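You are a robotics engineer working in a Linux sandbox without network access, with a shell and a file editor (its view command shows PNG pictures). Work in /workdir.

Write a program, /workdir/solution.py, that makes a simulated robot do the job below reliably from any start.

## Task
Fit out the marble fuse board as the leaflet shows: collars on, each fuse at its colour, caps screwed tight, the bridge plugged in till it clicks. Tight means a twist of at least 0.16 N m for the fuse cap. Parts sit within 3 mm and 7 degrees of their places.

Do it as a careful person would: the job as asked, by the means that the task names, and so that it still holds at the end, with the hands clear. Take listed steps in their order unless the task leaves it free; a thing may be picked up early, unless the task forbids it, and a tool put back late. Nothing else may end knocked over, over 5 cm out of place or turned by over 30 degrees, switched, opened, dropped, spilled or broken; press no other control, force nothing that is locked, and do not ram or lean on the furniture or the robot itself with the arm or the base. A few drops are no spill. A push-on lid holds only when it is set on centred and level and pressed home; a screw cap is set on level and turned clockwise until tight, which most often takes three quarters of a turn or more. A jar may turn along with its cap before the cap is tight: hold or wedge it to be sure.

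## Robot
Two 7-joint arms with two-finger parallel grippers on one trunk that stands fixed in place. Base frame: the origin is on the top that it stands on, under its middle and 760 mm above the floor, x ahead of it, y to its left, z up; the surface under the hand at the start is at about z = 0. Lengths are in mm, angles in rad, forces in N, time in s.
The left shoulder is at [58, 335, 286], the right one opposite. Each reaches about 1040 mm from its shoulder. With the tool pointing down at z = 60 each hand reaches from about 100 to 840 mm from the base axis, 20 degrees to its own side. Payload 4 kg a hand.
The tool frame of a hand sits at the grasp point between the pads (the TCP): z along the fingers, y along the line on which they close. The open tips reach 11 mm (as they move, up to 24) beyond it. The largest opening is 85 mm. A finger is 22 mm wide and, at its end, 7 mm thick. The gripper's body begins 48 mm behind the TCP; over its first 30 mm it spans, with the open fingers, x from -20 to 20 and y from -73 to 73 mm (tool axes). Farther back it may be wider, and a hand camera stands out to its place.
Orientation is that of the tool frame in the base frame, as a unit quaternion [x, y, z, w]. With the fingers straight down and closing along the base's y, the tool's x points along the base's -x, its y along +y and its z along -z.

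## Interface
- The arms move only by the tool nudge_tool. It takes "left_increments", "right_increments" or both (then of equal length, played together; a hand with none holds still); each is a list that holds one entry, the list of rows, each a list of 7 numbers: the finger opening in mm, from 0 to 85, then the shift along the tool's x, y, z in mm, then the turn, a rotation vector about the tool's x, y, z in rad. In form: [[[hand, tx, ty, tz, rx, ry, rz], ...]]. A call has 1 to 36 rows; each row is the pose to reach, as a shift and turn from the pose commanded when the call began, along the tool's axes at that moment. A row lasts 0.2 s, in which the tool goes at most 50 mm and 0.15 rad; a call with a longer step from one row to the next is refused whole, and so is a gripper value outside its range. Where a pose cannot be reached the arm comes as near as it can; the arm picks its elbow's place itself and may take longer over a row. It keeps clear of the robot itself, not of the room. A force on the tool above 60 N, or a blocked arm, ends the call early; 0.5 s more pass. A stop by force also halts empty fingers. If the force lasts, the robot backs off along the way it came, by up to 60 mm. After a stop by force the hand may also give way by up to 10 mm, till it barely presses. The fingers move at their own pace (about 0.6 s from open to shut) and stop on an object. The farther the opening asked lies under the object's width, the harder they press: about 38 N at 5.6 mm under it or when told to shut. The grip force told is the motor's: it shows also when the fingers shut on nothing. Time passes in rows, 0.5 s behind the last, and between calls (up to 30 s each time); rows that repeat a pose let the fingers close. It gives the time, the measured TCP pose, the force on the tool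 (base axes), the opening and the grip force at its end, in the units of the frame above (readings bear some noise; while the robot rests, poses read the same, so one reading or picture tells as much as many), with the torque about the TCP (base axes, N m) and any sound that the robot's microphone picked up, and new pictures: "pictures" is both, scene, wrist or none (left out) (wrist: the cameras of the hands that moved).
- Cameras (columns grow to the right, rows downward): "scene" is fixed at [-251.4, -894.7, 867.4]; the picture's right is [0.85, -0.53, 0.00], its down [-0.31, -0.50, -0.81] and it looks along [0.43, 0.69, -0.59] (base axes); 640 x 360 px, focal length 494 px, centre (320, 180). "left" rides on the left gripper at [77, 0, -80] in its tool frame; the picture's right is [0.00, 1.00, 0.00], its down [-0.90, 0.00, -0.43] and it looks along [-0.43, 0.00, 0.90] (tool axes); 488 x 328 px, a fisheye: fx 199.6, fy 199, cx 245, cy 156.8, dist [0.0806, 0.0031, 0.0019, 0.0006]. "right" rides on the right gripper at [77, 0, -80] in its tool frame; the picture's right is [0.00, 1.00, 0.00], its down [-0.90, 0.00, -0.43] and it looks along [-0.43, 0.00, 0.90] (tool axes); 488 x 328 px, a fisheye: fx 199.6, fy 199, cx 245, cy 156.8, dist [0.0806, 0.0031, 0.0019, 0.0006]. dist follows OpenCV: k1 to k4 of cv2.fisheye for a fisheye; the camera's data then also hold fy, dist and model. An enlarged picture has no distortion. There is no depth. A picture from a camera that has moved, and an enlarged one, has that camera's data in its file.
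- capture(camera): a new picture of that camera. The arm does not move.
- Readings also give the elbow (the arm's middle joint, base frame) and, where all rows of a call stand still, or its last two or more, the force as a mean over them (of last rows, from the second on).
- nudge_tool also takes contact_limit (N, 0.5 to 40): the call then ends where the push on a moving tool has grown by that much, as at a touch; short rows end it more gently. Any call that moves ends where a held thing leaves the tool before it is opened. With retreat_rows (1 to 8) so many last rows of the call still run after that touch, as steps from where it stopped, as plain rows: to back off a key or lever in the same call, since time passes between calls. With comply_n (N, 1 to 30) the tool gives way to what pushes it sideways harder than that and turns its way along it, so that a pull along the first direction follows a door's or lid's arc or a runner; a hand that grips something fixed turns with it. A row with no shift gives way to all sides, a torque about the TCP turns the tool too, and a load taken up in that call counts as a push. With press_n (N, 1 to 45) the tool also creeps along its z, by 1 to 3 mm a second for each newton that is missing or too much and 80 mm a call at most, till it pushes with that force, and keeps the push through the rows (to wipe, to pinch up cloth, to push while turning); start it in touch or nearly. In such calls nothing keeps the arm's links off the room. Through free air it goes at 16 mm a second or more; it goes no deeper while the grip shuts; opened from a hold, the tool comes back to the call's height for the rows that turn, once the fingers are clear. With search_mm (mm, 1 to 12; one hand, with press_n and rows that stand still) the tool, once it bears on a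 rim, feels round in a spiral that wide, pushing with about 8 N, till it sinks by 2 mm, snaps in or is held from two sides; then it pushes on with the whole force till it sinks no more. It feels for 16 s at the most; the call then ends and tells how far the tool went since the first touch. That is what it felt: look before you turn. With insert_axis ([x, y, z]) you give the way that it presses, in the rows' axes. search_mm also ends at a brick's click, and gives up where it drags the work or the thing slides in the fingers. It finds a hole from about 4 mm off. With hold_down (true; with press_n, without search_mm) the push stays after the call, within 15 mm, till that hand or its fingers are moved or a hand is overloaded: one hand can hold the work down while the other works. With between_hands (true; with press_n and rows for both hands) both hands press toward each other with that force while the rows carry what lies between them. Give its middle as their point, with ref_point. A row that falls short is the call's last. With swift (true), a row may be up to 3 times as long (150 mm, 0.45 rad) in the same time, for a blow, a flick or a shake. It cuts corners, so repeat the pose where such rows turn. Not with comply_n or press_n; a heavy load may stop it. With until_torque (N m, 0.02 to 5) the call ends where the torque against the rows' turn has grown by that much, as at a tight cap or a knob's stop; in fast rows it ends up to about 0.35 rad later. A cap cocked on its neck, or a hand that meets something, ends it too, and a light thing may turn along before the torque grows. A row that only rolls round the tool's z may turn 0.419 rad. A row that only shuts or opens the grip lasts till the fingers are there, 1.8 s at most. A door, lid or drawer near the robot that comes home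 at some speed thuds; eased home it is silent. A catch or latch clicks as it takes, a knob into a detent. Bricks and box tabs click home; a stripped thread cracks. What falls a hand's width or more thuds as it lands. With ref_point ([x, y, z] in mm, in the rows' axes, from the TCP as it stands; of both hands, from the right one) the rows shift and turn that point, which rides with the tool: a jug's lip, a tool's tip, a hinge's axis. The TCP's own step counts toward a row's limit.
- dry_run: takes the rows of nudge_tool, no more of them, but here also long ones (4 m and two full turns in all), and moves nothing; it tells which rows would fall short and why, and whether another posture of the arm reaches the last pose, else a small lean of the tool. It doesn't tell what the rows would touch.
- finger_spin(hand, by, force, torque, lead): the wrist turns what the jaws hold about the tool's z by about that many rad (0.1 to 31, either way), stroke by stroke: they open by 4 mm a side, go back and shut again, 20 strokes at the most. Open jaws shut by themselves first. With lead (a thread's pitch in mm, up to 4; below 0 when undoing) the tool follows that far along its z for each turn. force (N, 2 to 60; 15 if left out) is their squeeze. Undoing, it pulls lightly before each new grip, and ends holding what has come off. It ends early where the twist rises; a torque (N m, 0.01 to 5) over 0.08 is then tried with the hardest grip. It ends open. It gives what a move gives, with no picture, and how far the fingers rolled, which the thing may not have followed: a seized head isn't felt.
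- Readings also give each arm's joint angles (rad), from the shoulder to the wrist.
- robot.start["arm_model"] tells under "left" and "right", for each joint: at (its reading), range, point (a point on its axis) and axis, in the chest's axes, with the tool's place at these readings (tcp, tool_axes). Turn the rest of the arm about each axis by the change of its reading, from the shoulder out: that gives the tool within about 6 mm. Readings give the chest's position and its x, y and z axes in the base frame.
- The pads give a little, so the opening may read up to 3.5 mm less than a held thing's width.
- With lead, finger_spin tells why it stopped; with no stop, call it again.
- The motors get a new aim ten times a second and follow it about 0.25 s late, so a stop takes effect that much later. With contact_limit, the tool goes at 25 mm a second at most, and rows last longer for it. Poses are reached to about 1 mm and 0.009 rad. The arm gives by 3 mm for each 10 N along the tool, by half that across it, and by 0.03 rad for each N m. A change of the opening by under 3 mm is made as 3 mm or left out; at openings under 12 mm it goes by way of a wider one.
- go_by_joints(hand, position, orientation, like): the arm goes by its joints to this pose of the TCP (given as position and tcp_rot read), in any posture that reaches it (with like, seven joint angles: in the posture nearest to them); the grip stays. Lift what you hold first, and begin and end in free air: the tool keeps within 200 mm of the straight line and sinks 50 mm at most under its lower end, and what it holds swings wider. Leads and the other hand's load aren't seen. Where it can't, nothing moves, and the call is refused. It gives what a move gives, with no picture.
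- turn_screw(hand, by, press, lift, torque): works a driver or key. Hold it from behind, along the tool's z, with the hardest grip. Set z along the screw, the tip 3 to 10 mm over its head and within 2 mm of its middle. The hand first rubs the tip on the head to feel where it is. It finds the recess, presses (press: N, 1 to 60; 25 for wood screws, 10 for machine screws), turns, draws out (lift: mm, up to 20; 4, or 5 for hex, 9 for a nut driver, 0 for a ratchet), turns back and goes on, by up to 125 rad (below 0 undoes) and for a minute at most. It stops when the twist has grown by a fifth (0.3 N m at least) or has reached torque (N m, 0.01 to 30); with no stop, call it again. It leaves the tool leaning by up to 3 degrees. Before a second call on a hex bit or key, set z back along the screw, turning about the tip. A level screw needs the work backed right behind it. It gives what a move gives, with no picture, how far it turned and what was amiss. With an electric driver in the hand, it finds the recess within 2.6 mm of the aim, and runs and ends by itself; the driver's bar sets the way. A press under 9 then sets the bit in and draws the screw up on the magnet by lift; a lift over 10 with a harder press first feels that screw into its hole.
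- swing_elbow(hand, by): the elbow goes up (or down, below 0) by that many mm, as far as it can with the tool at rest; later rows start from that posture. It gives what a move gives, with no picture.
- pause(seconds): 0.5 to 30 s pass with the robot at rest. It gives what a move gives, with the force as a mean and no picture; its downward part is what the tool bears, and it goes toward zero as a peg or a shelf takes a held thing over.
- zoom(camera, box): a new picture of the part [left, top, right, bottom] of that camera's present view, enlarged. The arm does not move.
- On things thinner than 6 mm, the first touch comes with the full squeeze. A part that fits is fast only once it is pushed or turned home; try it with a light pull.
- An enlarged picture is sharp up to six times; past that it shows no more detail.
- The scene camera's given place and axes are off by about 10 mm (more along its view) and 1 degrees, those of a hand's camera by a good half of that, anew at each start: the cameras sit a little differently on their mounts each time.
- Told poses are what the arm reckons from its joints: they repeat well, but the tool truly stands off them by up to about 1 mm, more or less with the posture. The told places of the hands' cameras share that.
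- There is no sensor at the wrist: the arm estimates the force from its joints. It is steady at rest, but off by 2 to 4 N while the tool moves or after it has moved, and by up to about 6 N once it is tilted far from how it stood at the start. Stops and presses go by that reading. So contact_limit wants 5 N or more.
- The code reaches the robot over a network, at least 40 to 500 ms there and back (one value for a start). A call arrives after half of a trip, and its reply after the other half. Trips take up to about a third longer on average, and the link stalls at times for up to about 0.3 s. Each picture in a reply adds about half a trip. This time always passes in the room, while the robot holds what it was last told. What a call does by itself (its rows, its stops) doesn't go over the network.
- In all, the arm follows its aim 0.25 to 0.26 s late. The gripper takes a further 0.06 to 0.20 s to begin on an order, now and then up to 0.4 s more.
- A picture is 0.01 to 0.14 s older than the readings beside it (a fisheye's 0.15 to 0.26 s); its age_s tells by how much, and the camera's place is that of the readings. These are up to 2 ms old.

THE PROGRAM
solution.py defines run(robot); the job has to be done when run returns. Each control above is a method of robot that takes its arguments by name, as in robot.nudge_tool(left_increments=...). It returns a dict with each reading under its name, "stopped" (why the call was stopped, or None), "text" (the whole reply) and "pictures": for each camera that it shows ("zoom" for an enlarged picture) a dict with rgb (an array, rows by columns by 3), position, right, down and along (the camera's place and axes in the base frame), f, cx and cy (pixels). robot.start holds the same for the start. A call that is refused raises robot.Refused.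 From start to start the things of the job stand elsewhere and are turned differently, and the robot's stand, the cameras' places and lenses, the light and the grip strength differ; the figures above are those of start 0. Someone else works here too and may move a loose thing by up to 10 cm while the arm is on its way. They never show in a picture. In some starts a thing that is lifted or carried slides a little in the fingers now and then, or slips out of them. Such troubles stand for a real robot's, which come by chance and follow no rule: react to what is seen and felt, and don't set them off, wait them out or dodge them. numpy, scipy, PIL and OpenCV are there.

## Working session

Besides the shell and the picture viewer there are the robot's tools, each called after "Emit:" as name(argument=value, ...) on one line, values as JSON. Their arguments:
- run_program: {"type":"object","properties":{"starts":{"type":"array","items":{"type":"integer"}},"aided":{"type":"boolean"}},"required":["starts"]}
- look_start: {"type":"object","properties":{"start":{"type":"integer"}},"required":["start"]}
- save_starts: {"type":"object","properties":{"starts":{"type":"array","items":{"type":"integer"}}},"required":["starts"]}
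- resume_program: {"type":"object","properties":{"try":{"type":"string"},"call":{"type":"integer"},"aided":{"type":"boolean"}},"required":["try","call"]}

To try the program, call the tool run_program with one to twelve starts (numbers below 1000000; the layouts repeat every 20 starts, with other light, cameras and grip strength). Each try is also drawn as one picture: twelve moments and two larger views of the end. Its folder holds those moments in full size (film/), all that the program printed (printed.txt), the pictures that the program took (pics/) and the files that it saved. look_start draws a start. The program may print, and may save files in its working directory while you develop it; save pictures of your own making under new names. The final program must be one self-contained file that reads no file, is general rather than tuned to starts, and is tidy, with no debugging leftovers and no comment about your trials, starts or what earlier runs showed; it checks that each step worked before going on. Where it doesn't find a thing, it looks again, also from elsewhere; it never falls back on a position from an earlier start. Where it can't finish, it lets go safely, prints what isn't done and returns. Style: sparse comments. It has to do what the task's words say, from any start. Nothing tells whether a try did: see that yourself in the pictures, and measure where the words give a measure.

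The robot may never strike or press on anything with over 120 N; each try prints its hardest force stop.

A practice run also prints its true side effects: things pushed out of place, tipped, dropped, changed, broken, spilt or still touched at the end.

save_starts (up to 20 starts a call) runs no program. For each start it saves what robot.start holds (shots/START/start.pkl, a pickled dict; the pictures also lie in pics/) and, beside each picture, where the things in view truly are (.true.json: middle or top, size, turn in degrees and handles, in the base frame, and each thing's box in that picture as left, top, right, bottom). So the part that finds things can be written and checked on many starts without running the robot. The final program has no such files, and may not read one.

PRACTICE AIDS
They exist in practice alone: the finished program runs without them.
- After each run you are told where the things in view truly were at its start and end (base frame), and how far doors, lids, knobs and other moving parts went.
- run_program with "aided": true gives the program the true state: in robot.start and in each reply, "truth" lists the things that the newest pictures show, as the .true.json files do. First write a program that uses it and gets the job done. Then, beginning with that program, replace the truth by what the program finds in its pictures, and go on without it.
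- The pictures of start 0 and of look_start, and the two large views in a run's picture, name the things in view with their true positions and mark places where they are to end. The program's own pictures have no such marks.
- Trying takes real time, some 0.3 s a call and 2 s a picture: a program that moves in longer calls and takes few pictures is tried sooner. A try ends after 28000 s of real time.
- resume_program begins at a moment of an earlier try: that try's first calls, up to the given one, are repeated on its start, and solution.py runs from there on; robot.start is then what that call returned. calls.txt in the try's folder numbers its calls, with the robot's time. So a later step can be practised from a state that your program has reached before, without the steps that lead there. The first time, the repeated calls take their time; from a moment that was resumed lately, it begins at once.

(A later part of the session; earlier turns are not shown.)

```bash
cd /workdir; cat src/c_find.py
```

```text
# ---------------------------------------------------------------- finding

def level_grid(height, pitch):
    x, y = np.meshgrid(np.arange(20, 720, pitch), np.arange(-720, 720, pitch), indexing='ij')
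    return np.stack([x, y, 0 * x + height], -1).astype(float)


class Scene:
    """The board, the wooden plates, the loose and the fitted parts, and the ground that is free of other things."""

    def __init__(self, robot):
        self.robot = robot
        self.board = None
        self.plates = []
        self.loose = []
        self.fitted = {}
        self.grid = level_grid(0, 10)
        self.free = np.zeros(self.grid.shape[:2], bool)
        self.outside = np.zeros(self.free.shape)

    def things(self, but=None, board=True, loose=True):
        things = [*self.plates, *[(part.solid, part.pose) for part in self.loose if loose and part is not but]]
        things += [(MODELS[kind], self.board @ seat) for kind, seat in self.fitted.values()]
        return things + [(BOARD, self.board)] if board and self.board is not None else things

    def ground(self, points):
        """Height of what a loose part would rest on at these places."""
        height = np.zeros(len(points))
        slabs = [(solid.boxes[0], pose) for solid, pose in self.plates + [(BOARD, self.board)] if pose is not None]
        for slab, pose in slabs:
            inside = np.all(np.abs(apply(inv(pose), points)[:, :2]) < slab[3:5], 1)
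            height[inside] = slab[5]
        return height

    def bare_spots(self, near, radius):
        """Level places on the table or a plate with nothing standing within the radius, the nearest first."""
        disc = np.array([(r * np.cos(a), r * np.sin(a), 0) for r in (radius / 2, radius) for a in np.arange(16) * np.pi / 8])
        spots = self.grid[::2, ::2][self.outside[::2, ::2] < -radius - 10]
        for spot in spots[np.argsort(norm(spots - near, axis=1))]:
            heights = self.ground(spot + disc)
            if heights.max() == heights.min() < 15 and clearance(spot + disc + Z * (heights[0] + 9), self.things() + self.robot) > 8:
                yield spot + Z * heights[0]

    def note_free(self, *views):
        """Adds the bare table that the views show, and the ground among the job's own things."""
        for view in views:
            self.free |= ndimage.binary_opening(chance_plan(view, 0, 10)[1][..., TABLE] > 0.8)
        sure = [(part.solid, part.pose) for part in self.loose if part.score > 0.5]
        corners = [apply(pose, solid.edges[::5, :3])[:, :2] for solid, pose in self.things(loose=False) + sure + self.robot]
        sides = ConvexHull(np.concatenate(corners)).equations
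        self.free |= (self.grid[..., :2] @ sides[:, :2].T + sides[:, 2]).max(-1) < 50
        self.outside = 10 * (ndimage.distance_transform_edt(~self.free) - ndimage.distance_transform_edt(self.free))

    def beyond(self, points):
        """How far the points lie outside the free ground; negative inside it."""
        cells = np.moveaxis(points[..., :2] - self.grid[0, 0, :2], -1, 0) / 10
        return ndimage.map_coordinates(self.outside, cells, order=1, mode='nearest')


class Part:
    def __init__(self, kind, pose, score):
        self.kind, self.pose, self.score = kind, pose, score
        self.solid = MODELS[kind]

    @property
    def middle(self):
        return apply(self.pose, self.solid.middle)


@functools.lru_cache(maxsize=None)
def stances(kind):
    """The ways in which a part can rest on z = 0, with its middle above the origin."""
    solid = MODELS[kind]
    upright, upturned, lying = np.eye(4), turn(X * np.pi), turn(X * np.pi / 2)
    ways = {'collar': [(upright, 1, 1), (lying, 6, 2)],
            'bridge': [(upright, 9, 2), (lying, 18, 1), (upturned, 6, 2), (turn(Y * np.pi / 2), 12, 1)]}
    poses = []
    for way, count, fold in ways.get(kind, [(upright, 1, 1), (upturned, 1, 1), (lying, 16, 1)]):
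        pose = way @ shift(*-solid.middle)
        pose = shift(z=-apply(pose, solid.edges[:, :3])[:, 2].min()) @ pose
        poses += [turn(Z * 2 * np.pi * k / count / fold) @ pose for k in range(count)]
    return np.array(poses)


def plan_of(view, height, pitch):
    """Places on a level grid that the view shows clear of the hands, their pixels, and the grid's shape."""
    places = level_grid(height, pitch)
    pixels = view.project(places)
    seen = view.shows(pixels)
    seen[seen] = np.isinf(cast_all(view.hands, view.eye, unit(places[seen] - view.eye))[0])
    return places, pixels, seen


def chance_plan(view, height, pitch):
    places, pixels, seen = plan_of(view, height, pitch)
    chances = np.zeros((*seen.shape, STUFFS), np.float32)
    chances[seen] = view.chances(pixels[seen])
    return places, chances


def blobs(places, mask, least, most):
    marks, count = ndimage.label(mask)
    sizes = np.bincount(marks.ravel())
    return [places[marks == k] for k in range(1, count + 1) if least <= sizes[k] <= most]


def find_board(views, others, expected=None):
    """The board's pose as it looks in the best of the views, or None. Any two of its coloured labels fix it."""
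    guesses = []
    for view in views:
        poses = [] if expected is None else [shift(*by) @ expected for by in itertools.product((0, -9, 9, -18, 18), repeat=2)]
        places, chances = chance_plan(view, 20, 3)
        labels = [(SOCKETS[colour][0], blob.mean(0)) for colour, paint in PAINT.items()
                  for blob in blobs(places, ndimage.gaussian_filter(chances[..., paint], 1) > 0.35, 55, 260)]
        for (x_a, a), (x_b, b) in itertools.combinations(labels, 2):
            if x_b > x_a and abs(norm(b - a) - (x_b - x_a)) < 0.12 * (x_b - x_a) + 8:
                poses.append(shift(*(a + b)[:2] / 2) @ turn(Z * np.arctan2(*(b - a)[1::-1])) @ shift(-(x_a + x_b) / 2, 58))
        guesses += [(view.likeness(BOARD, pose, others, 40), pose, view) for pose in poses]
    best = 0.15, None
    for _, pose, view in sorted(guesses, key=lambda g: -g[0])[:4]:
        for reach in (14, 6):
            pose, support = fit(BOARD, pose, [view], others, ROUGHLY_FLAT, reach=reach)
        best = max(best, (support * view.likeness(BOARD, pose, others, 40), pose), key=lambda b: b[0])
    return best[1]


def reconcile(views, boards):
    """Moves the camera on its mount until the boards that its views show are one; that board."""
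    camera, corners = views[0].camera, BOARD.edges[::60, :3]
    mount, shown = camera.mount, [view.project(apply(board, corners)) for view, board in zip(views, boards)]

    def board_at(state):
        return levelled(boards[0]) @ shift(*state[6:8]) @ turn(Z * state[8])

    def misfit(state):
        camera.mount = mount @ nudged(np.eye(4), state[:6])
        gaps = [view.project(apply(board_at(state), corners)) - pixels for view, pixels in zip(views, shown)]
        return np.r_[np.ravel(gaps) / 4, state[:6] / MOUNT_DOUBT]

    state = least_squares(misfit, np.zeros(9), x_scale='jac').x
    misfit(state)
    return board_at(state)


def levelled(pose):
    return shift(*pose[:2, 3]) @ turn(Z * np.arctan2(pose[1, 0], pose[0, 0]))


def find_plates(view, others):
    places, chances = chance_plan(view, 10, 3)
    wood = ndimage.binary_opening(chances[..., WOOD] + chances[..., BRASS] > 0.5, iterations=1)
    found = []
    for blob in blobs(places, ndimage.binary_closing(wood, iterations=2), 1500, 5000):
        centre, sides, angle = cv2.minAreaRect(blob[:, :2].astype(np.float32))
        if not np.allclose(sorted(sides), (150, 230), atol=28):
            continue
        pose = shift(*centre) @ turn(Z * np.radians(angle + 90 * (sides[0] > sides[1])))
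        pose, support = fit(Solid(PLATE, pitch=4.0), pose, [view], others, FLAT, reach=12)
        tries = [(solid, levelled(pose) @ turn(Z * half)) for solid in PLATES for half in (0, np.pi)]
        scores = [block_contrast(view, *t) for t in tries]
        found.append((support, tries[np.argmax(scores)]))
    return found


def block_contrast(view, solid, pose):
    """The block on a plate is of a redder wood than the plate around it."""
    places = np.array([(x, y, 10.0) for x in range(-70, 71, 4) for y in range(-110, 111, 4)])
    block = solid.boxes[1]
    gap = np.max(np.maximum(block[:2] - places[:, :2], places[:, :2] - block[3:5]), 1)
    places[gap < 0, 2] = block[5]
    pixels = view.project(apply(pose, places))
    colours = np.log(view.colours(pixels) + 12)
    redness = colours @ (1, -1.35, 0.35)
    wood = view.shows(pixels) & (view.chances(pixels)[:, WOOD] > 0.4)
    top, around = redness[wood & (gap < -1)], redness[wood & (gap > 6) & (gap < 30)]
    if min(len(top), len(around)) < 8:
        return 0.0
    return (np.mean(top[:, None] > around + 0.015) - 0.5) * len(top) ** 0.25


class Search:
    """Looks in one view for what the known things do not explain."""

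    def __init__(self, view, scene, known=()):
        self.view, self.scene = view, scene
        self.others = [*scene.things(loose=False), *known, *scene.robot]
        pure = view.camera.chances(view.rgb)
        self.chances = pure @ LOOKS.T
        self.light = view.rgb.mean(2)
        grid = np.stack(np.meshgrid(*[np.arange(2, n + 2, 4.0) for n in view.size]), -1)
        rays = view.rays(grid.reshape(-1, 2))
        far, stuff, which = (a.reshape(grid.shape[:2]) for a in cast_all([*view.hands, *self.others], view.eye, rays))
        grow = lambda a: a.repeat(4, 0).repeat(4, 1)[:view.size[1], :view.size[0]]
        self.far = grow(far)
        self.masked = grow(ndimage.binary_dilation((which >= 0) & (which < len(view.hands)), iterations=2))
        stuff = grow(np.where(which < 0, TABLE, stuff))
        usual = np.take_along_axis(self.chances, stuff[..., None], 2)[..., 0]
        bare = pure[..., TABLE] + pure[..., WOOD] + 0.8 * pure[..., BRASS]
        self.plain = np.clip(np.where(np.isin(stuff, (TABLE, WOOD)), bare, usual + (stuff == OTHER_STUFF)), 0, 1)

    def cells(self, pixels):
        cells = np.clip(pixels + 0.5, 0, self.view.size - 1).astype(int)
        return cells[..., 1], cells[..., 0]

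    def scores(self, solid, pose, moves, count=20):
        """For each move: how well the colours in and around the solid's outline agree with it."""
        view = self.view
        corners = view.project(apply(pose, solid.edges[:, :3]))
        margin = 6 * view.f / norm(pose[:3, 3] - view.eye)
        grid = np.stack(np.meshgrid(*np.linspace(corners.min(0) - margin, corners.max(0) + margin, count).T), -1)
        grid = grid.reshape(-1, 2)
        far, stuff = solid.cast(apply(inv(pose), view.eye), view.rays(grid) @ pose[:3, :3])
        inside = np.isfinite(far)
        around = ndimage.binary_dilation(inside.reshape(count, count), iterations=count // 7).ravel() & ~inside
        pixels = grid + (view.project(pose[:3, 3] + moves) - view.project(pose[:3, 3]))[:, None]
        cells = self.cells(pixels)
        free = view.shows(pixels, 0) & ~self.masked[cells]
        seen = free & inside & (self.far[cells] > far - 3)
        match, plain = self.chances[(*cells, stuff)], self.plain[cells]
        mean = lambda value, where: np.sum(value * where, 1) / (where.sum(1) + 1e-6)
        total, weights = 0.0, 1e-6
        for s in np.unique(stuff[inside]):
            where = seen & (stuff == s)
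            weight, agree = where.sum(1) ** 0.4, mean(match, where)
            if s == GLASS:
                light = self.light[cells]
                agree = np.clip(6 - 6 * mean(light, where) / (mean(light, seen & ~where) + 1), 0, 1)
            total, weights = total + weight * np.log(0.04 + agree), weights + weight
        whole = np.minimum(1, 1.3 * mean(free, inside[None])) * np.minimum(1, 3 * mean(seen, inside[None]))
        new = np.minimum(1, 1.6 * mean(1 - plain, seen))
        return np.exp(total / weights) * mean(plain, free & around) * whole ** 2 * new

    def seeds(self, key, near, within):
        places, pixels, seen = plan_of(self.view, 28, 3)
        cells = self.cells(pixels)
        odd = np.where(seen & ~self.masked[cells], 1 - self.plain[cells], 0)
        wide = ndimage.distance_transform_edt(odd > 0.5) > 11
        wide = ndimage.binary_propagation(wide, mask=ndimage.binary_opening(odd > 0.5, iterations=4))
        plan = odd * self.chances[(*cells, key)] * ~ndimage.binary_dilation(wide, iterations=4)
        if near is not None:
            plan *= norm(places[..., :2] - near[:2], axis=2) < within
        plan = ndimage.uniform_filter(plan, 7) * (ndimage.maximum_filter(plan, 7) > 0.5)
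        for _ in range(16):
            cell = np.unravel_index(plan.argmax(), plan.shape)
            if plan[cell] < (0.22 if key in (DARK, WHITE) else 0.05):
                return
            plan[norm(places - places[cell], axis=2) < 27] = 0
            yield places[cell]

    def parts(self, kinds, near=None, within=None):
        """All parts of these kinds that the view shows, the surest first."""
        moves = np.array([(x, y, 0.0) for x in np.arange(-21, 22, 3.5) for y in np.arange(-21, 22, 3.5)])
        found = []
        for kind in kinds:
            solid, guesses, tried = MODELS[kind], [], []
            for seed in self.seeds(KEY_STUFF[kind], near, within):
                base = shift(*seed[:2], self.scene.ground(seed[None])[0])
                for pose in base @ stances(kind):
                    score = self.scores(solid, pose, moves, 14)
                    guesses.append((score.max() * self.odds(kind, pose) ** 2, shift(*moves[score.argmax()]) @ pose))
            for score, pose in sorted(guesses, key=lambda g: -g[0]):
                rivals = [(s, t) for s, t in tried if norm(apply(t, solid.middle) - apply(pose, solid.middle)) < 24]
                if score > 0.16 and len(rivals) < 4 and all(score > 0.6 * s and t[:3, 2] @ pose[:3, 2] < 0.9 for s, t in rivals):
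                    tried.append((score, pose))
                    found.append(self.settle(kind, pose, thorough=False))
        kept = []
        for part in sorted(found, key=lambda p: -p.score):
            if part.score > SURE and all(norm(part.middle - k.middle) > 26 for k in kept):
                kept.append(part)
        return kept

    def settle(self, kind, pose, thorough=True):
        """Fits a loose part from a rough pose: flat on its ground or, at an edge, propped on it."""
        solid = MODELS[kind]
        middle = apply(pose, solid.middle)
        ring = 0.7 * solid.radius * np.array([(np.cos(a), np.sin(a), 0) for a in np.arange(12) * np.pi / 6])
        heights = self.scene.ground(middle + ring)
        up = np.abs(pose[2, :3]).argmax()
        flat = nudged(shift(*middle), np.r_[0, 0, 0, np.cross(pose[:3, up] * np.sign(pose[2, up]), Z)]) @ pose
        lowest = apply(flat, solid.edges[:, :3])[:, 2].min()
        starts = [(level, np.zeros(3), 0.025) for level in set(heights if thorough else self.scene.ground(middle[None]))]
        if len(starts) > 1:
            rise = unit(ring.T @ (heights - heights.mean()))
            starts.append((heights.min() + 0.6 * np.ptp(heights), 0.22 * np.cross(rise, Z), 0.1))
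        found = []
        for level, lean, doubt in starts:
            sight = middle - self.view.eye
            start = nudged(shift(*middle), np.r_[sight * (level - lowest) / sight[2], lean]) @ flat
            fitted, support = fit(solid, start, [self.view], self.others, (5, 5, 40 * doubt, doubt, doubt, 0.25))
            found.append(self.judged(kind, fitted, support))
        return max(found, key=lambda part: part.score)

    def refit(self, part):
        """Fits a loose part from its last pose, however it rests."""
        pose, support = fit(part.solid, part.pose, [self.view], self.others, (4, 4, 2, 0.06, 0.06, 0.15))
        return self.judged(part.kind, pose, 0.85 * support)

    def covers(self, part):
        pixel = self.view.project(part.middle)
        return self.view.shows(pixel, 25) and not self.masked[self.cells(pixel)]

    def judged(self, kind, pose, support):
        """The fitted part with its score, brought nearer to the eye if it has sunk into its ground."""
        colours = self.scores(MODELS[kind], pose, np.zeros((1, 3)), 36)[0]
        points = apply(pose, MODELS[kind].edges[:, :3])
        sight, sunk = points.mean(0) - self.view.eye, max(self.scene.ground(points).min() - points[:, 2].min(), 0)
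        return Part(kind, shift(*sight * sunk / sight[2]) @ pose, float(np.sqrt(support * colours)) * self.odds(kind, pose))

    def odds(self, kind, pose):
        """Lower for a way of resting that a part seldom keeps."""
        if kind == 'collar':
            return 1.0 if abs(pose[2, 2]) > 0.7 else 0.7
        if kind == 'bridge':
            holders = [apply(p, s.boxes[1, :6].reshape(2, 3).mean(0)) for s, p in self.scene.plates]
            holders += [apply(self.scene.board, np.r_[PLUG, 0])] if self.scene.board is not None else []
            held = pose[2, 2] > 0.7 and any(norm((h - pose[:3, 3])[:2]) < 25 for h in holders)
            return 1.0 if held or abs(pose[2, 1]) > 0.7 else 0.7
        return 0.8 if kind != 'cap' and pose[2, 2] < -0.7 else 1.0
```

```bash
cd /workdir; cat src/d_arm.py src/e_rig.py
```

```text
# ---------------------------------------------------------------- kinematics

LIMB = 48.0


class Arm:
    def __init__(self, start, hand):
        model = start['arm_model'][hand]
        chest = shift(*start['chest position'])
        chest[:3, :3] = np.array(start['chest axes']).T
        self.at = np.array(model['at'])
        self.range = np.array(model['range'])
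        self.points = apply(chest, np.array(model['point']))
        self.axes = unit(np.array(model['axis']) @ chest[:3, :3].T)
        self.tool = shift(*model['tcp'])
        self.tool[:3, :3] = Rotation.from_matrix(np.array(model['tool_axes']).T).as_matrix()
        self.tool = chest @ self.tool
        self.shoulder = np.array([*self.points[0, :2], self.points[1, 2]])
        self.upper = norm(self.points[3] - self.points[1])
        self.fore = norm(self.points[5] - self.points[3])
        self.hand = norm(self.tool[:3, 3] - self.points[5])

    def forward(self, q):
        """Joint places, joint axes and tool poses for rows of joint angles."""
        frame = np.tile(np.eye(4), (len(q), 1, 1))
        points, axes = [], []
        for point, axis, by in zip(self.points, self.axes, (q - self.at).T):
            points.append(frame[:, :3, :3] @ point + frame[:, :3, 3])
            axes.append(frame[:, :3, :3] @ axis)
            k = np.cross(np.eye(3), axis)
            step = np.tile(np.eye(4), (len(q), 1, 1))
            step[:, :3, :3] += np.sin(by)[:, None, None] * k + (1 - np.cos(by))[:, None, None] * (k @ k)
            step[:, :3, 3] = point - step[:, :3, :3] @ point
            frame = frame @ step
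        return np.stack(points, 1), np.stack(axes, 1), frame @ self.tool

    def misfit(self, q, poses):
        """The joints' places and axes, how far the tool is from the poses, and how each joint moves it."""
        points, axes, tool = self.forward(q)
        error = np.c_[(poses[:, :3, 3] - tool[:, :3, 3]) / 300, rotvec(poses[:, :3, :3] @ np.swapaxes(tool[:, :3, :3], 1, 2))]
        return points, axes, error, np.concatenate([np.cross(axes, tool[:, None, :3, 3] - points) / 300, axes], 2)

    @staticmethod
    def step(error, slopes):
        step = np.linalg.solve(slopes @ np.swapaxes(slopes, 1, 2) + 3e-4 * np.eye(7), slopes @ error[..., None])[..., 0]
        return step / np.maximum(1, np.abs(step).max(1, keepdims=True) / 0.6)

    def room(self, q):
        """How far the joints are from their stops, and the wrist from being straight."""
        room = np.minimum(q - self.range[:, 0], self.range[:, 1] - q) * (1, 1, 1, 3, 1, 1, 1)
        return np.minimum(room.min(-1), np.abs(q[..., 5]) + 0.03)

    def solve(self, poses, swivel, seed=None):
        """Joint angles with the elbow swung out of its highest place by swivel, and whether they reach the poses."""
        reach = poses[:, :3, 3] - self.hand * poses[:, :3, 2] - self.shoulder
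        side = unit(np.cross(Z, reach))
        up = np.cross(unit(reach), side)
        normal = side * np.cos(swivel)[:, None] - up * np.sin(swivel)[:, None]
        q = self.guess(reach) if seed is None else seed.copy()
        for _ in range(22 if seed is None else 10):
            points, axes, error, slopes = self.misfit(q, poses)
            aside = np.sum(normal * (self.shoulder - points[:, 3]), 1)
            swings = np.sum(np.cross(axes, points[:, 3:4] - points) * normal[:, None], 2) * (np.arange(7) < 3)
            q += self.step(np.c_[error, aside / 600], np.concatenate([slopes, swings[..., None] / 600], 2))
        if seed is None:
            flipped = np.abs(wrap(q[:, 4])) > 2.2
            q[flipped, 4:] = q[flipped, 4:] * [1, -1, 1] + [np.pi, 0, np.pi]
            q = wrap(q)
        return q, norm(error, axis=1) < 0.01

    def follow(self, q, poses):
        """The joint angles along a path when the arm picks its own posture: it moves its joints the least."""
        found = [q[None]]
        for pose in np.repeat(poses, 2, 0):
            found.append(found[-1] + self.step(*self.misfit(found[-1], pose[None])[2:]))
        return np.concatenate(found[2::2])

    def stages(self, joints):
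        """A few of the rows of joint angles, such that even turns from one to the next keep the tool on their path."""
        path, first = self.forward(joints)[2], 0
        length = np.r_[0, np.cumsum(norm(np.diff(joints, axis=0), axis=1) + 1e-6)]
        while first < len(joints) - 1:
            for last in range(len(joints) - 1, first, -1):
                share = (length[first:last + 1, None] - length[first]) / (length[last] - length[first])
                between = self.forward(joints[first] + share * (joints[last] - joints[first]))[2]
                far, angle = apart(between, path[first:last + 1])
                sag = min(between[0, 2, 3], between[-1, 2, 3]) - between[:, 2, 3].min()
                if (far + 80 * angle).max() < 15 and sag < 25 and length[last] - length[first] < 2.2:
                    break
            yield last
            first = last

    def guess(self, reach):
        far = np.clip(norm(reach, axis=1), 200, self.upper + self.fore - 5)
        bend = np.arccos((far ** 2 - self.upper ** 2 - self.fore ** 2) / (2 * self.upper * self.fore))
        rise = np.arctan2(self.fore * np.sin(bend), self.upper + self.fore * np.cos(bend))
        q = np.zeros((len(reach), 7))
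        q[:, 0] = np.arctan2(reach[:, 1], reach[:, 0]) * np.sign(self.axes[0, 2])
        q[:, 1] = np.arctan2(norm(reach[:, :2], axis=1), reach[:, 2]) - rise
        q[:, 3] = bend
        q[:, 5] = np.clip(np.pi - q[:, 1] - bend, 0.5, 2.0)
        return q

    def bones(self, q):
        """Centres of balls of radius LIMB that cover the arm from the shoulder to the finger tips."""
        joints, _, tool = self.forward(q)
        ends = [joints[:, 1], joints[:, 3], joints[:, 5], tool[:, :3, 3] - 120 * tool[:, :3, 2]]
        balls = [a + (b - a) * k / count for a, b, count in zip(ends, ends[1:], (7, 5, 3)) for k in range(count)]
        gripper = np.array([(0, 0, -120), (60, 0, -95), (0, -30, -60), (0, 30, -60), (0, 0, -20)])
        return np.concatenate([np.stack(balls, 1), apply(tool, gripper)], 1)

    def swivel(self, q):
        joints = self.forward(np.atleast_2d(q))[0] - self.shoulder
        side = unit(np.cross(Z, joints[:, 5]))
        up = np.cross(unit(joints[:, 5]), side)
        return np.arctan2(np.sum(joints[:, 3] * side, 1), np.sum(joints[:, 3] * up, 1))

    def adapt(self, q, pose):
        """Joint angles for the pose in the posture of q."""
        return self.solve(pose[None], self.swivel(q), q[None])[0][0]


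# ---------------------------------------------------------------- moving

class Trouble(Exception):
    """A step did not go as it should."""


class FellShort(Trouble):
    """An arm could not follow its rows."""


@dataclasses.dataclass
class Stance:
    hand: str
    pose: np.ndarray
    q: np.ndarray
    cost: float


@dataclasses.dataclass
class Load:
    """A part in a hand: its pose in the tool's frame, and where it was taken from."""
    hand: str
    kind: str
    hold: np.ndarray
    width: float
    origin: np.ndarray
    failures: int = 0


def camera_pose(picture):
    pose = shift(*picture['position'])
    pose[:3, :3] = Rotation.from_matrix(np.array([picture[k] for k in ('right', 'down', 'along')]).T).as_matrix()
    return pose


def paced(path, step):
    """The poses of the rows that follow a path, the last row a short one."""
    path = np.array(path)
    far, angle = apart(path[:-1], path[1:])
    length = np.r_[0, np.cumsum(np.maximum(far / step, angle / 0.135) + 1e-6)]
    brisk = max(length[-1] - 0.25, 0)
    marks = np.r_[np.linspace(0, brisk, int(np.ceil(brisk)) + 1)[1:], length[-1]]
    rows = np.tile(np.eye(4), (len(marks), 1, 1))
    rows[:, :3, :3] = Slerp(length, Rotation.from_matrix(path[:, :3, :3]))(marks).as_matrix()
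    rows[:, :3, 3] = np.array([np.interp(marks, length, p) for p in path[:, :3, 3].T]).T
    return rows


class Rig:
    """The arms, their fingers and their cameras."""

    def __init__(self, robot):
        self.robot, self.state, self.load = robot, robot.start, None
        self.knocks = self.snaps = 0
        self.arms = {hand: Arm(robot.start, hand) for hand in HANDS}
        self.lenses = {hand: robot.start['pictures'][hand] for hand in HANDS}
        self.cameras = {hand: Camera(inv(self.pose(hand)) @ camera_pose(self.lenses[hand])) for hand in HANDS}
        self.opening = dict.fromkeys(HANDS, 85.0)

    def pose(self, hand):
        pose = shift(*self.state[hand + '_position'])
        pose[:3, :3] = Rotation.from_quat(self.state[hand + '_tcp_rot']).as_matrix()
        return pose

    def joints(self, hand):
        return np.array(self.state[hand + '_joint angles'])

    def width(self, hand):
        return self.state[hand + '_width']

    def holds(self, hand):
        return self.load is not None and self.load.hand == hand

    def lowest(self, hand, poses):
        """Height of the lowest point of the hand and its load."""
        points = hand_model(round(self.width(hand))).edges[:, :3]
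        if self.holds(hand):
            points = np.r_[points, apply(self.load.hold, MODELS[self.load.kind].edges[:, :3])]
        return apply(poses, points)[..., 2].min(-1)

    def call(self, control, **arguments):
        """Runs a control; tells whether it ended early."""
        try:
            self.state = getattr(self.robot, control)(**arguments)
        except self.robot.Refused as refusal:
            raise Trouble(f'{control} was refused: {refusal}') from None
        self.snaps += bool(re.search('heard:.*(snap|click)', self.state['text']))
        if self.load and self.width(self.load.hand) < 7:
            self.load = None
            raise Trouble('the part slipped out of the fingers')
        return bool(self.state['stopped'])

    def rows(self, hand, rows, **options):
        return self.call('nudge_tool', **{hand + '_increments': [np.array(rows, float).tolist()]}, **options)

    def increments(self, hand, poses):
        steps = inv(self.pose(hand)) @ poses
        return np.c_[np.full(len(steps), self.opening[hand]), steps[:, :3, 3], rotvec(steps)]

    def play(self, hand, poses, **options):
        """Takes a hand through a pose for each row; tells whether a touch ended it early."""
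        for rows in np.array_split(poses, len(poses) // 21 + 1):
            if self.rows(hand, self.increments(hand, rows), **options):
                if 'as was asked' in self.state['stopped']:
                    return True
                self.knocked()
            if not self.is_at(hand, rows[-1], 7):
                raise FellShort('the arm fell short')
        return False

    def knocked(self):
        self.knocks += 1
        raise Trouble('the arm was stopped: ' + self.state['stopped'])

    def is_at(self, hand, pose, within):
        far, angle = apart(self.pose(hand), pose)
        return far < within and angle < within / 100

    def line(self, hand, *poses, step=25.0, **options):
        return self.play(hand, paced([self.pose(hand), *poses], step), **options)

    def feel(self, hand, *poses, force=8.0):
        return self.line(hand, *poses, step=10.0, contact_limit=force)

    def rise(self, hand, level):
        by = level - self.lowest(hand, self.pose(hand))
        try:
            if by > 2:
                self.line(hand, shift(z=by) @ self.pose(hand), step=35.0)
        except FellShort:
            if self.lowest(hand, self.pose(hand)) < level - 7:
                raise

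    def reaches(self, stance, pose):
        """Whether the hand can go straight to the pose, if need be after taking the posture of the stance."""
        hand = stance.hand

        def in_reach():
            rows = self.increments(hand, paced([self.pose(hand), pose], 40.0))
            return 'fall short' not in self.robot.dry_run(**{hand + '_increments': [rows.tolist()]})['text']

        if in_reach():
            return True
        self.by_joints(hand, self.pose(hand), self.arms[hand].adapt(stance.q, self.pose(hand)))
        return in_reach()

    def by_joints(self, hand, goal, q):
        if self.call('go_by_joints', hand=hand, position=goal[:3, 3].tolist(), like=q.tolist(),
                     orientation=Rotation.from_matrix(goal[:3, :3]).as_quat().tolist()):
            self.knocked()
        if not self.is_at(hand, goal, 15):
            raise FellShort('the arm fell short')

    def fingers(self, hand, opening):
        self.opening[hand] = float(np.clip(opening, 0, 85))
        self.rows(hand, [[self.opening[hand], 0, 0, 0, 0, 0, 0]])
        return self.width(hand)

    def press(self, hand, force, **options):
        """Pushes straight down."""
        self.rows(hand, [[self.opening[hand], 0, 0, 0, 0, 0, 0]] * 5, press_n=force,
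                  insert_axis=(-self.pose(hand)[2, :3]).tolist(), **options)

    def look(self, hand, point, half):
        """An enlarged picture of what lies within half of the point."""
        camera, lens = self.cameras[hand], self.lenses[hand]
        sight = apply(inv(self.pose(hand) @ camera.mount), np.array(point, float))
        angle = np.arctan2(norm(sight[:2]), sight[2])
        centre = unit(sight[:2]) * angle * (1 + lens['dist'][0] * angle ** 2) * lens['f'] + (lens['cx'], lens['cy'])
        size = np.array(lens['rgb'].shape[1::-1])
        side = np.clip(lens['f'] * np.arctan2(half, norm(sight)), 30, 125)
        centre = np.clip(centre, side, size - side)
        picture = self.robot.zoom(camera=hand, box=np.r_[centre - side, centre + side].astype(int).tolist())['pictures']['zoom']
        hands = [(hand_model(round(self.width(h))), self.pose(h)) for h in HANDS]
        return View(picture, camera, self.pose(hand), hands)
```

```bash
cd /workdir; cat src/f_plan.py
```

```text
# ---------------------------------------------------------------- planning

SIDE = {'left': 1, 'right': -1}
SWIVELS = np.array([0.45, 0.1, 0.75, -0.3])
LEANS = (0.0, 0.18, 0.32, 0.45, 0.58, -0.2, -0.38)
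STEEPEST = np.cos(0.66)

# Things of unknown height stand beyond the free ground: how far out the hand and wrist may be, by their height.
HEIGHTS, LEEWAY = (0, 200, 330, 375, 376), (-30, -20, 60, 110, 999)
SHELL = np.r_[hand_model(60).edges[::5, :3], Solid(*[tube(DARK, (z - 60, z), 52) for z in (-170, -280)], pitch=25).edges[:, :3]]

# The widths that the jaws can close on; then, for each way in, the tool's pitch from the part's top,
# the height at which it aims, and how far the finger tips go past that.
QUARTER = np.pi / 2
GRIPS = {
    'collar': ((50,), ((0, 3.5, 0), (QUARTER, 9, 12), (-QUARTER, 9, 12))),
    'fuse': ((22,), ((0, 33.5, 0), (QUARTER, 19, 8.5), (-QUARTER, 19, 8.5), (np.pi, 28, 0))),
    'cap': ((38,), ((0, 14, 0), (QUARTER, 20, 14), (-QUARTER, 20, 14), (np.pi, 26, 0))),
    'bridge': ((18, 40), ((0, 22, 0), (QUARTER, 27, 6), (-QUARTER, 27, 6), (np.pi, 32, 0))),
}


@dataclasses.dataclass
class Grip:
    """The tool's pose in a part's frame, and the openings before and after closing."""
    pose: np.ndarray
    width: float
    opening: float
    cost: float


def grips(kind, spare, shallow):
    """The grips across a part and, dearer, those on its two ends."""
    (widths, ways), length = GRIPS[kind.split()[-1]], MODELS[kind].high[2]
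    ways = [(*way, 0) for way in ways] + [(QUARTER, length / 2, ways[1][2], roll) for roll in (QUARTER, -QUARTER)]
    for (k, width), (pitch, height, past, roll), lean in itertools.product(enumerate(widths), ways, LEANS):
        width, depth = length if roll else width, past - 11 * abs(np.sin(lean)) - shallow
        pose = turn(Z * k * QUARTER) @ shift(z=height) @ downward(0, pitch) @ turn(Z * roll) @ shift(z=depth)
        cost = (0.7 if lean > 0 else 1.6) * lean ** 2 + 0.4 * abs(lean) + 0.2 * k + 0.12 * shallow + 0.05 * (17 - spare) + abs(roll)
        yield Grip(pose @ turn(Y * lean) @ shift(z=-tip_reach(width)), width, width + spare, cost)


def spins(kind):
    """The turns about its axis that leave a part as it is."""
    count = 2 if kind == 'bridge' else 24
    return np.array([turn(Z * 2 * np.pi * k / count) for k in range(count)])


def from_top(hold):
    return hold[2, 2] < -STEEPEST


def clearance(points, things):
    """Least distance of each set of points from the table and the things, as far as it is under 14."""
    gaps = np.minimum(points[..., 2], 14)
    low = points[..., 2] < 115
    places, least = points[low], gaps[low]
    for solid, pose in things:
        near = np.flatnonzero(np.all(np.abs(places[:, :2] - apply(pose, solid.middle)[:2]) < solid.radius + 14, 1))
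        least[near] = np.minimum(least[near], solid.distance(apply(inv(pose), places[near])))
    gaps[low] = least
    return gaps.min(-1)


def least_gap(points, others):
    squares = np.sum(points ** 2, -1)[..., None] - 2 * points @ others.T + np.sum(others ** 2, -1)
    return np.sqrt(np.maximum(squares.min((-1, -2)), 0))


def squeeze(gap, least, enough):
    """A cost that grows as the gap narrows, and is infinite under the least."""
    return np.where(gap < least, np.inf, 2 * (np.maximum(enough - gap, 0) / (enough - least)) ** 2)


def effort(q_a, q_b):
    return 0.14 * np.abs(q_a - q_b).max(-1)


class Planner:
    """Chooses among poses of a hand by reach, by room and by the way there."""

    def __init__(self, rig, scene):
        self.rig, self.scene, self.shunned = rig, scene, []
        self.posts = np.array([(*arm.shoulder[:2], z) for arm in rig.arms.values() for z in range(0, 330, 40)]
                              + [(0, 0, z) for z in range(0, 800, 40)], float)
        self.homes = {}
        for hand in HANDS:
            poses = [shift(250, 620 * SIDE[hand], 450) @ downward(yaw * SIDE[hand], 0.15) for yaw in (0.3, 0.0, -0.3)]
            self.homes[hand] = self.best(hand, poses, alone=True, start=0.0)

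    def straying(self, poses):
        points = apply(poses, SHELL)
        return 0.08 * np.maximum(0, self.scene.beyond(points) - np.interp(points[..., 2], HEIGHTS, LEEWAY)).max(-1)

    def lifting(self, path):
        """How much higher a path must run to pass over what may stand beyond the free ground, without dips."""
        points = apply(path, SHELL)
        lift = np.maximum(0, np.interp(self.scene.beyond(points), LEEWAY, HEIGHTS) - points[..., 2]).max(-1)
        lift = ndimage.maximum_filter1d(lift, 5)
        return np.minimum(np.maximum.accumulate(lift), np.maximum.accumulate(lift[::-1])[::-1])

    def rate(self, hand, poses, openings=(85,), but=None, alone=False):
        """Costs and joint angles, for each pose and each place of the elbow."""
        arm, poses = self.rig.arms[hand], np.array(poses)
        cost, q = np.full((len(poses), len(SWIVELS)), np.inf), np.zeros((len(poses), len(SWIVELS), 7))
        span = norm(poses[:, :3, 3] - arm.hand * poses[:, :3, 2] - arm.shoulder, axis=1)
        live = np.flatnonzero((span > 245) & (span < arm.upper + arm.fore - 10))
        if not len(live):
            return cost, q
        points = apply(poses[live], np.concatenate([hand_model(round(o)).edges[k % 2::2, :3] for k, o in enumerate(openings)]))
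        things = self.scene.things(but)
        own = squeeze(clearance(points + 6 * Z, things), 1.5, 11) + self.straying(poses[live])
        own += np.where(clearance(points, things) < 1.2, np.inf, 0)
        own += squeeze(least_gap(points[:, ::3], self.posts) - LIMB, 8, 45)
        for pose in (pose for h, pose in self.shunned if h == hand):
            far, angle = apart(pose, poses[live])
            own += 2.0 * ((far < 25) & (angle < 0.3))
        live, own = live[own < 50], own[own < 50]
        if not len(live):
            return cost, q
        swivels = np.tile(SWIVELS * SIDE[hand], len(live))
        found, reached = arm.solve(np.repeat(poses[live], len(SWIVELS), 0), swivels)
        others = self.posts[norm(self.posts[:, :2] - arm.shoulder[:2], axis=1) > 1]
        if not alone:
            others = np.r_[others, self.rig.arms[OTHER[hand]].bones(self.homes[OTHER[hand]].q[None])[0]]
        posture = squeeze(arm.room(found) * reached, 0.1, 0.45) + squeeze(least_gap(arm.bones(found), others) - 2 * LIMB, 5, 60)
        cost[live] = own[:, None] + posture.reshape(len(live), -1) + 0.9 * (SWIVELS - SWIVELS[0]) ** 2
        q[live] = found.reshape(len(live), -1, 7)
        return cost, q

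    def best(self, hand, poses, extra=0.0, start=1.0, **options):
        cost, q = self.rate(hand, poses, **options)
        cost = cost + np.reshape(extra, (-1, 1)) + start * effort(q, self.rig.joints(hand))
        k, s = np.unravel_index(cost.argmin(), cost.shape)
        return Stance(hand, np.array(poses[k]), q[k, s], cost[k, s])

    def route(self, stance, level):
        """Poses and joint angles of a way on which the joints turn about evenly, the hand and its load above the level."""
        rig, hand, arm, share = self.rig, stance.hand, self.rig.arms[stance.hand], np.linspace(0, 1, 31)[:, None]
        now, q = rig.pose(hand), rig.joints(hand)
        seeds = q + share * (stance.q - q)
        path = arm.forward(seeds)[2]
        straight = now[:3, 3] + share * (stance.pose[:3, 3] - now[:3, 3])
        bow = path[:, :3, 3] - path[0, :3, 3] - share * (path[-1, :3, 3] - path[0, :3, 3])
        bow[:, 2] = np.maximum(bow[:, 2], 0)
        path[0], path[-1], seeds, ways = now, stance.pose, np.array([q, *seeds, stance.q]), []
        for width in (1.0, 0.7, 0.4, 0.1):
            path[:, :3, 3] = straight + width * bow
            path[:, 2, 3] += np.maximum(0, level - rig.lowest(hand, path))
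            lift = self.lifting(path)
            poses = np.array([now, *[shift(z=z) @ pose for z, pose in zip(lift, path)], path[-1]])
            joints, reached = arm.solve(poses, arm.swivel(seeds), seeds)
            stuck = np.mean(~reached | (arm.room(joints) < 0.02))
            tight = max(0, LIMB + 15 - least_gap(apply(poses, SHELL[::3]), self.posts).min())
            ways.append((lift.max() - 100 * width + 3000 * stuck + 10 * tight, poses, joints))
            if ways[-1][0] < 30 - 100 * width:
                break
        return min(ways, key=lambda way: way[0])[1:]

    def overlook(self, hand, spot, far, yaws):
        """A stance with the camera that far above the spot, and the fingers out of its way."""
        mount, poses = self.rig.cameras[hand].mount, []
        for yaw in yaws:
            tool = downward(yaw, 0.42)
            sight = (tool @ mount)[:3, :3] @ unit(np.array([0, -0.14, 1]))
            poses.append(shift(*(np.r_[spot[:2], 0] - far * sight - (tool @ mount)[:3, 3])) @ tool)
        return self.best(hand, poses)

    def setting(self, hand, kind, hold, width, seat, start=1.0):
        """The stance in which a held part is at its seat."""
        return self.best(hand, seat @ spins(kind) @ inv(hold), openings=(width, width + 10), start=start)

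    def taking(self, part, seat):
        """The stance and grip in which to take a loose part, so that it can be brought to the seat."""
        hands = sorted(HANDS, key=lambda hand: norm(part.middle - self.rig.arms[hand].shoulder))
        best = None
        for (spare, shallow), hand in itertools.product(((17, 0), (10, 0), (12, 4), (12, 8)), hands):
            found = self.takings(hand, part, seat, list(grips(part.kind, spare, shallow)))
            if found and (best is None or found[0].cost < best[0].cost):
                best = found
            if best and best[0].cost < (3.0 if from_top(inv(best[1].pose)) else 6.0) + 0.4 * (17 - spare + shallow):
                break
        return best

    def takings(self, hand, part, seat, choices):
        found, direct, turns = [], [], spins(part.kind)
        for grip in choices:
            poses = part.pose @ turns @ grip.pose
            poses = poses[(poses[:, 2, 2] < -STEEPEST) & (np.abs(poses[:, 2, 1]) < np.abs(poses[:, 2, 1]).min() + 0.25)]
            if len(poses):
                cost, q = self.rate(hand, poses, (grip.opening, grip.width), but=part)
                cost += grip.cost + 3 * poses[:, 2, 1:2] ** 2 + effort(q, self.rig.joints(hand))
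                if np.isfinite(cost.min()):
                    direct.append((cost.min(), grip, poses, cost, q))
        for least, grip, poses, cost, q in sorted(direct, key=lambda d: d[0])[:4]:
            if found and least > min(f[0].cost for f in found) - 0.2:
                break
            if from_top(inv(grip.pose)):
                then, then_q = self.rate(hand, seat @ turns @ grip.pose, (grip.width, grip.width + 10))
                cost = cost + (then.ravel() + effort(q[:, :, None], then_q.reshape(-1, 7))).min(-1)
            else:
                k, s = np.unravel_index(cost.argmin(), cost.shape)
                meeting = self.meeting(hand, part.kind, inv(grip.pose), grip.width, seat, q[k, s])
                cost = cost + (1 + meeting[0].cost if meeting else 6)
            k, s = np.unravel_index(cost.argmin(), cost.shape)
            if np.isfinite(cost[k, s]):
                found.append((Stance(hand, poses[k], q[k, s], cost[k, s]), grip))
        return min(found, key=lambda f: f[0].cost, default=None)

    def second_grips(self, taker, kind, hold, width, seat):
        """The grips from the top in which the other hand can take over a held part and set it."""
        given = np.concatenate([hand_model(round(w)).edges[:, :3] for w in (width, width + 12)])
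        found = []
        for grip in (g for shallow in (0, 5) for g in grips(kind, 14, shallow) if from_top(inv(g.pose))):
            poses = hold @ spins(kind) @ grip.pose
            poses = poses[np.abs(poses[:, 1, 1]) < 0.14]
            costs = []
            for pose in poses:
                gap = min(hand_model(round(w)).distance(apply(inv(pose), given)).min() for w in (grip.width, grip.opening))
                costs.append(grip.cost + squeeze(gap, 2.5, 12))
            found += [(cost, grip, inv(hold) @ pose) for cost, pose in zip(costs, poses) if np.isfinite(cost)]
        setting, kept = {}, []
        for cost, grip, pose in sorted(found, key=lambda f: f[0])[:12]:
            if id(grip) not in setting:
                setting[id(grip)] = self.setting(taker, kind, inv(grip.pose), grip.width, seat, start=0.0)
            stance = setting[id(grip)]
            if np.isfinite(stance.cost):
                kept.append((Grip(pose, grip.width, grip.opening, cost + stance.cost), stance))
        return sorted(kept, key=lambda k: k[0].cost)[:4]

    def meeting(self, giver, kind, hold, width, seat, start):
        """The giver's stance, the taker's stance and its grip, for passing a part from hand to hand."""
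        taker, best = OTHER[giver], None
        leans = np.array([turn(Z * yaw) @ turn(Y * pitch) for yaw in (0, -0.35, 0.35) for pitch in (0, -0.4, 0.4, -0.8, 0.8)])
        for grip, setting in self.second_grips(taker, kind, hold, width, seat):
            a, b = inv(hold)[:3, 2], grip.pose[:3, 2]
            across = unit(b - a) * SIDE[giver]
            ahead = unit(np.cross(a + b + 0.05 * inv(hold)[:3, 0], across))
            level = np.eye(4)
            level[:3, :3] = ahead, across, np.cross(ahead, across)
            parts = np.concatenate([shift(x, 0, 215) @ leans @ level @ shift(*-MODELS[kind].middle) for x in (290, 340, 390)])
            give, give_q = self.rate(giver, parts @ inv(hold), (width,), alone=True)
            take, take_q = self.rate(taker, parts @ grip.pose, (grip.opening,), alone=True)
            give += effort(give_q, start)
            take += effort(take_q, self.homes[taker].q) + effort(take_q, setting.q)
            cost = give.min(1) + take.min(1) + grip.cost
            k = cost.argmin()
            if np.isfinite(cost[k]) and (best is None or cost[k] < best[0].cost):
                best = (Stance(giver, parts[k] @ inv(hold), give_q[k, give[k].argmin()], cost[k]),
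                        Stance(taker, parts[k] @ grip.pose, take_q[k, take[k].argmin()], cost[k]), grip)
        return best

    def turning(self, pose, hand):
        """A stance with the tool upright in the pose, of a hand that can roll all the way round there."""
        poses, found = pose @ spins('cap'), []
        for other in HANDS:
            cost = np.sort(self.rate(other, poses, (48,))[0][:, 0])[:14].mean()
            found.append((cost + 0.7 * (other != hand), other))
        return self.best(min(found)[1], poses, openings=(48,))
```

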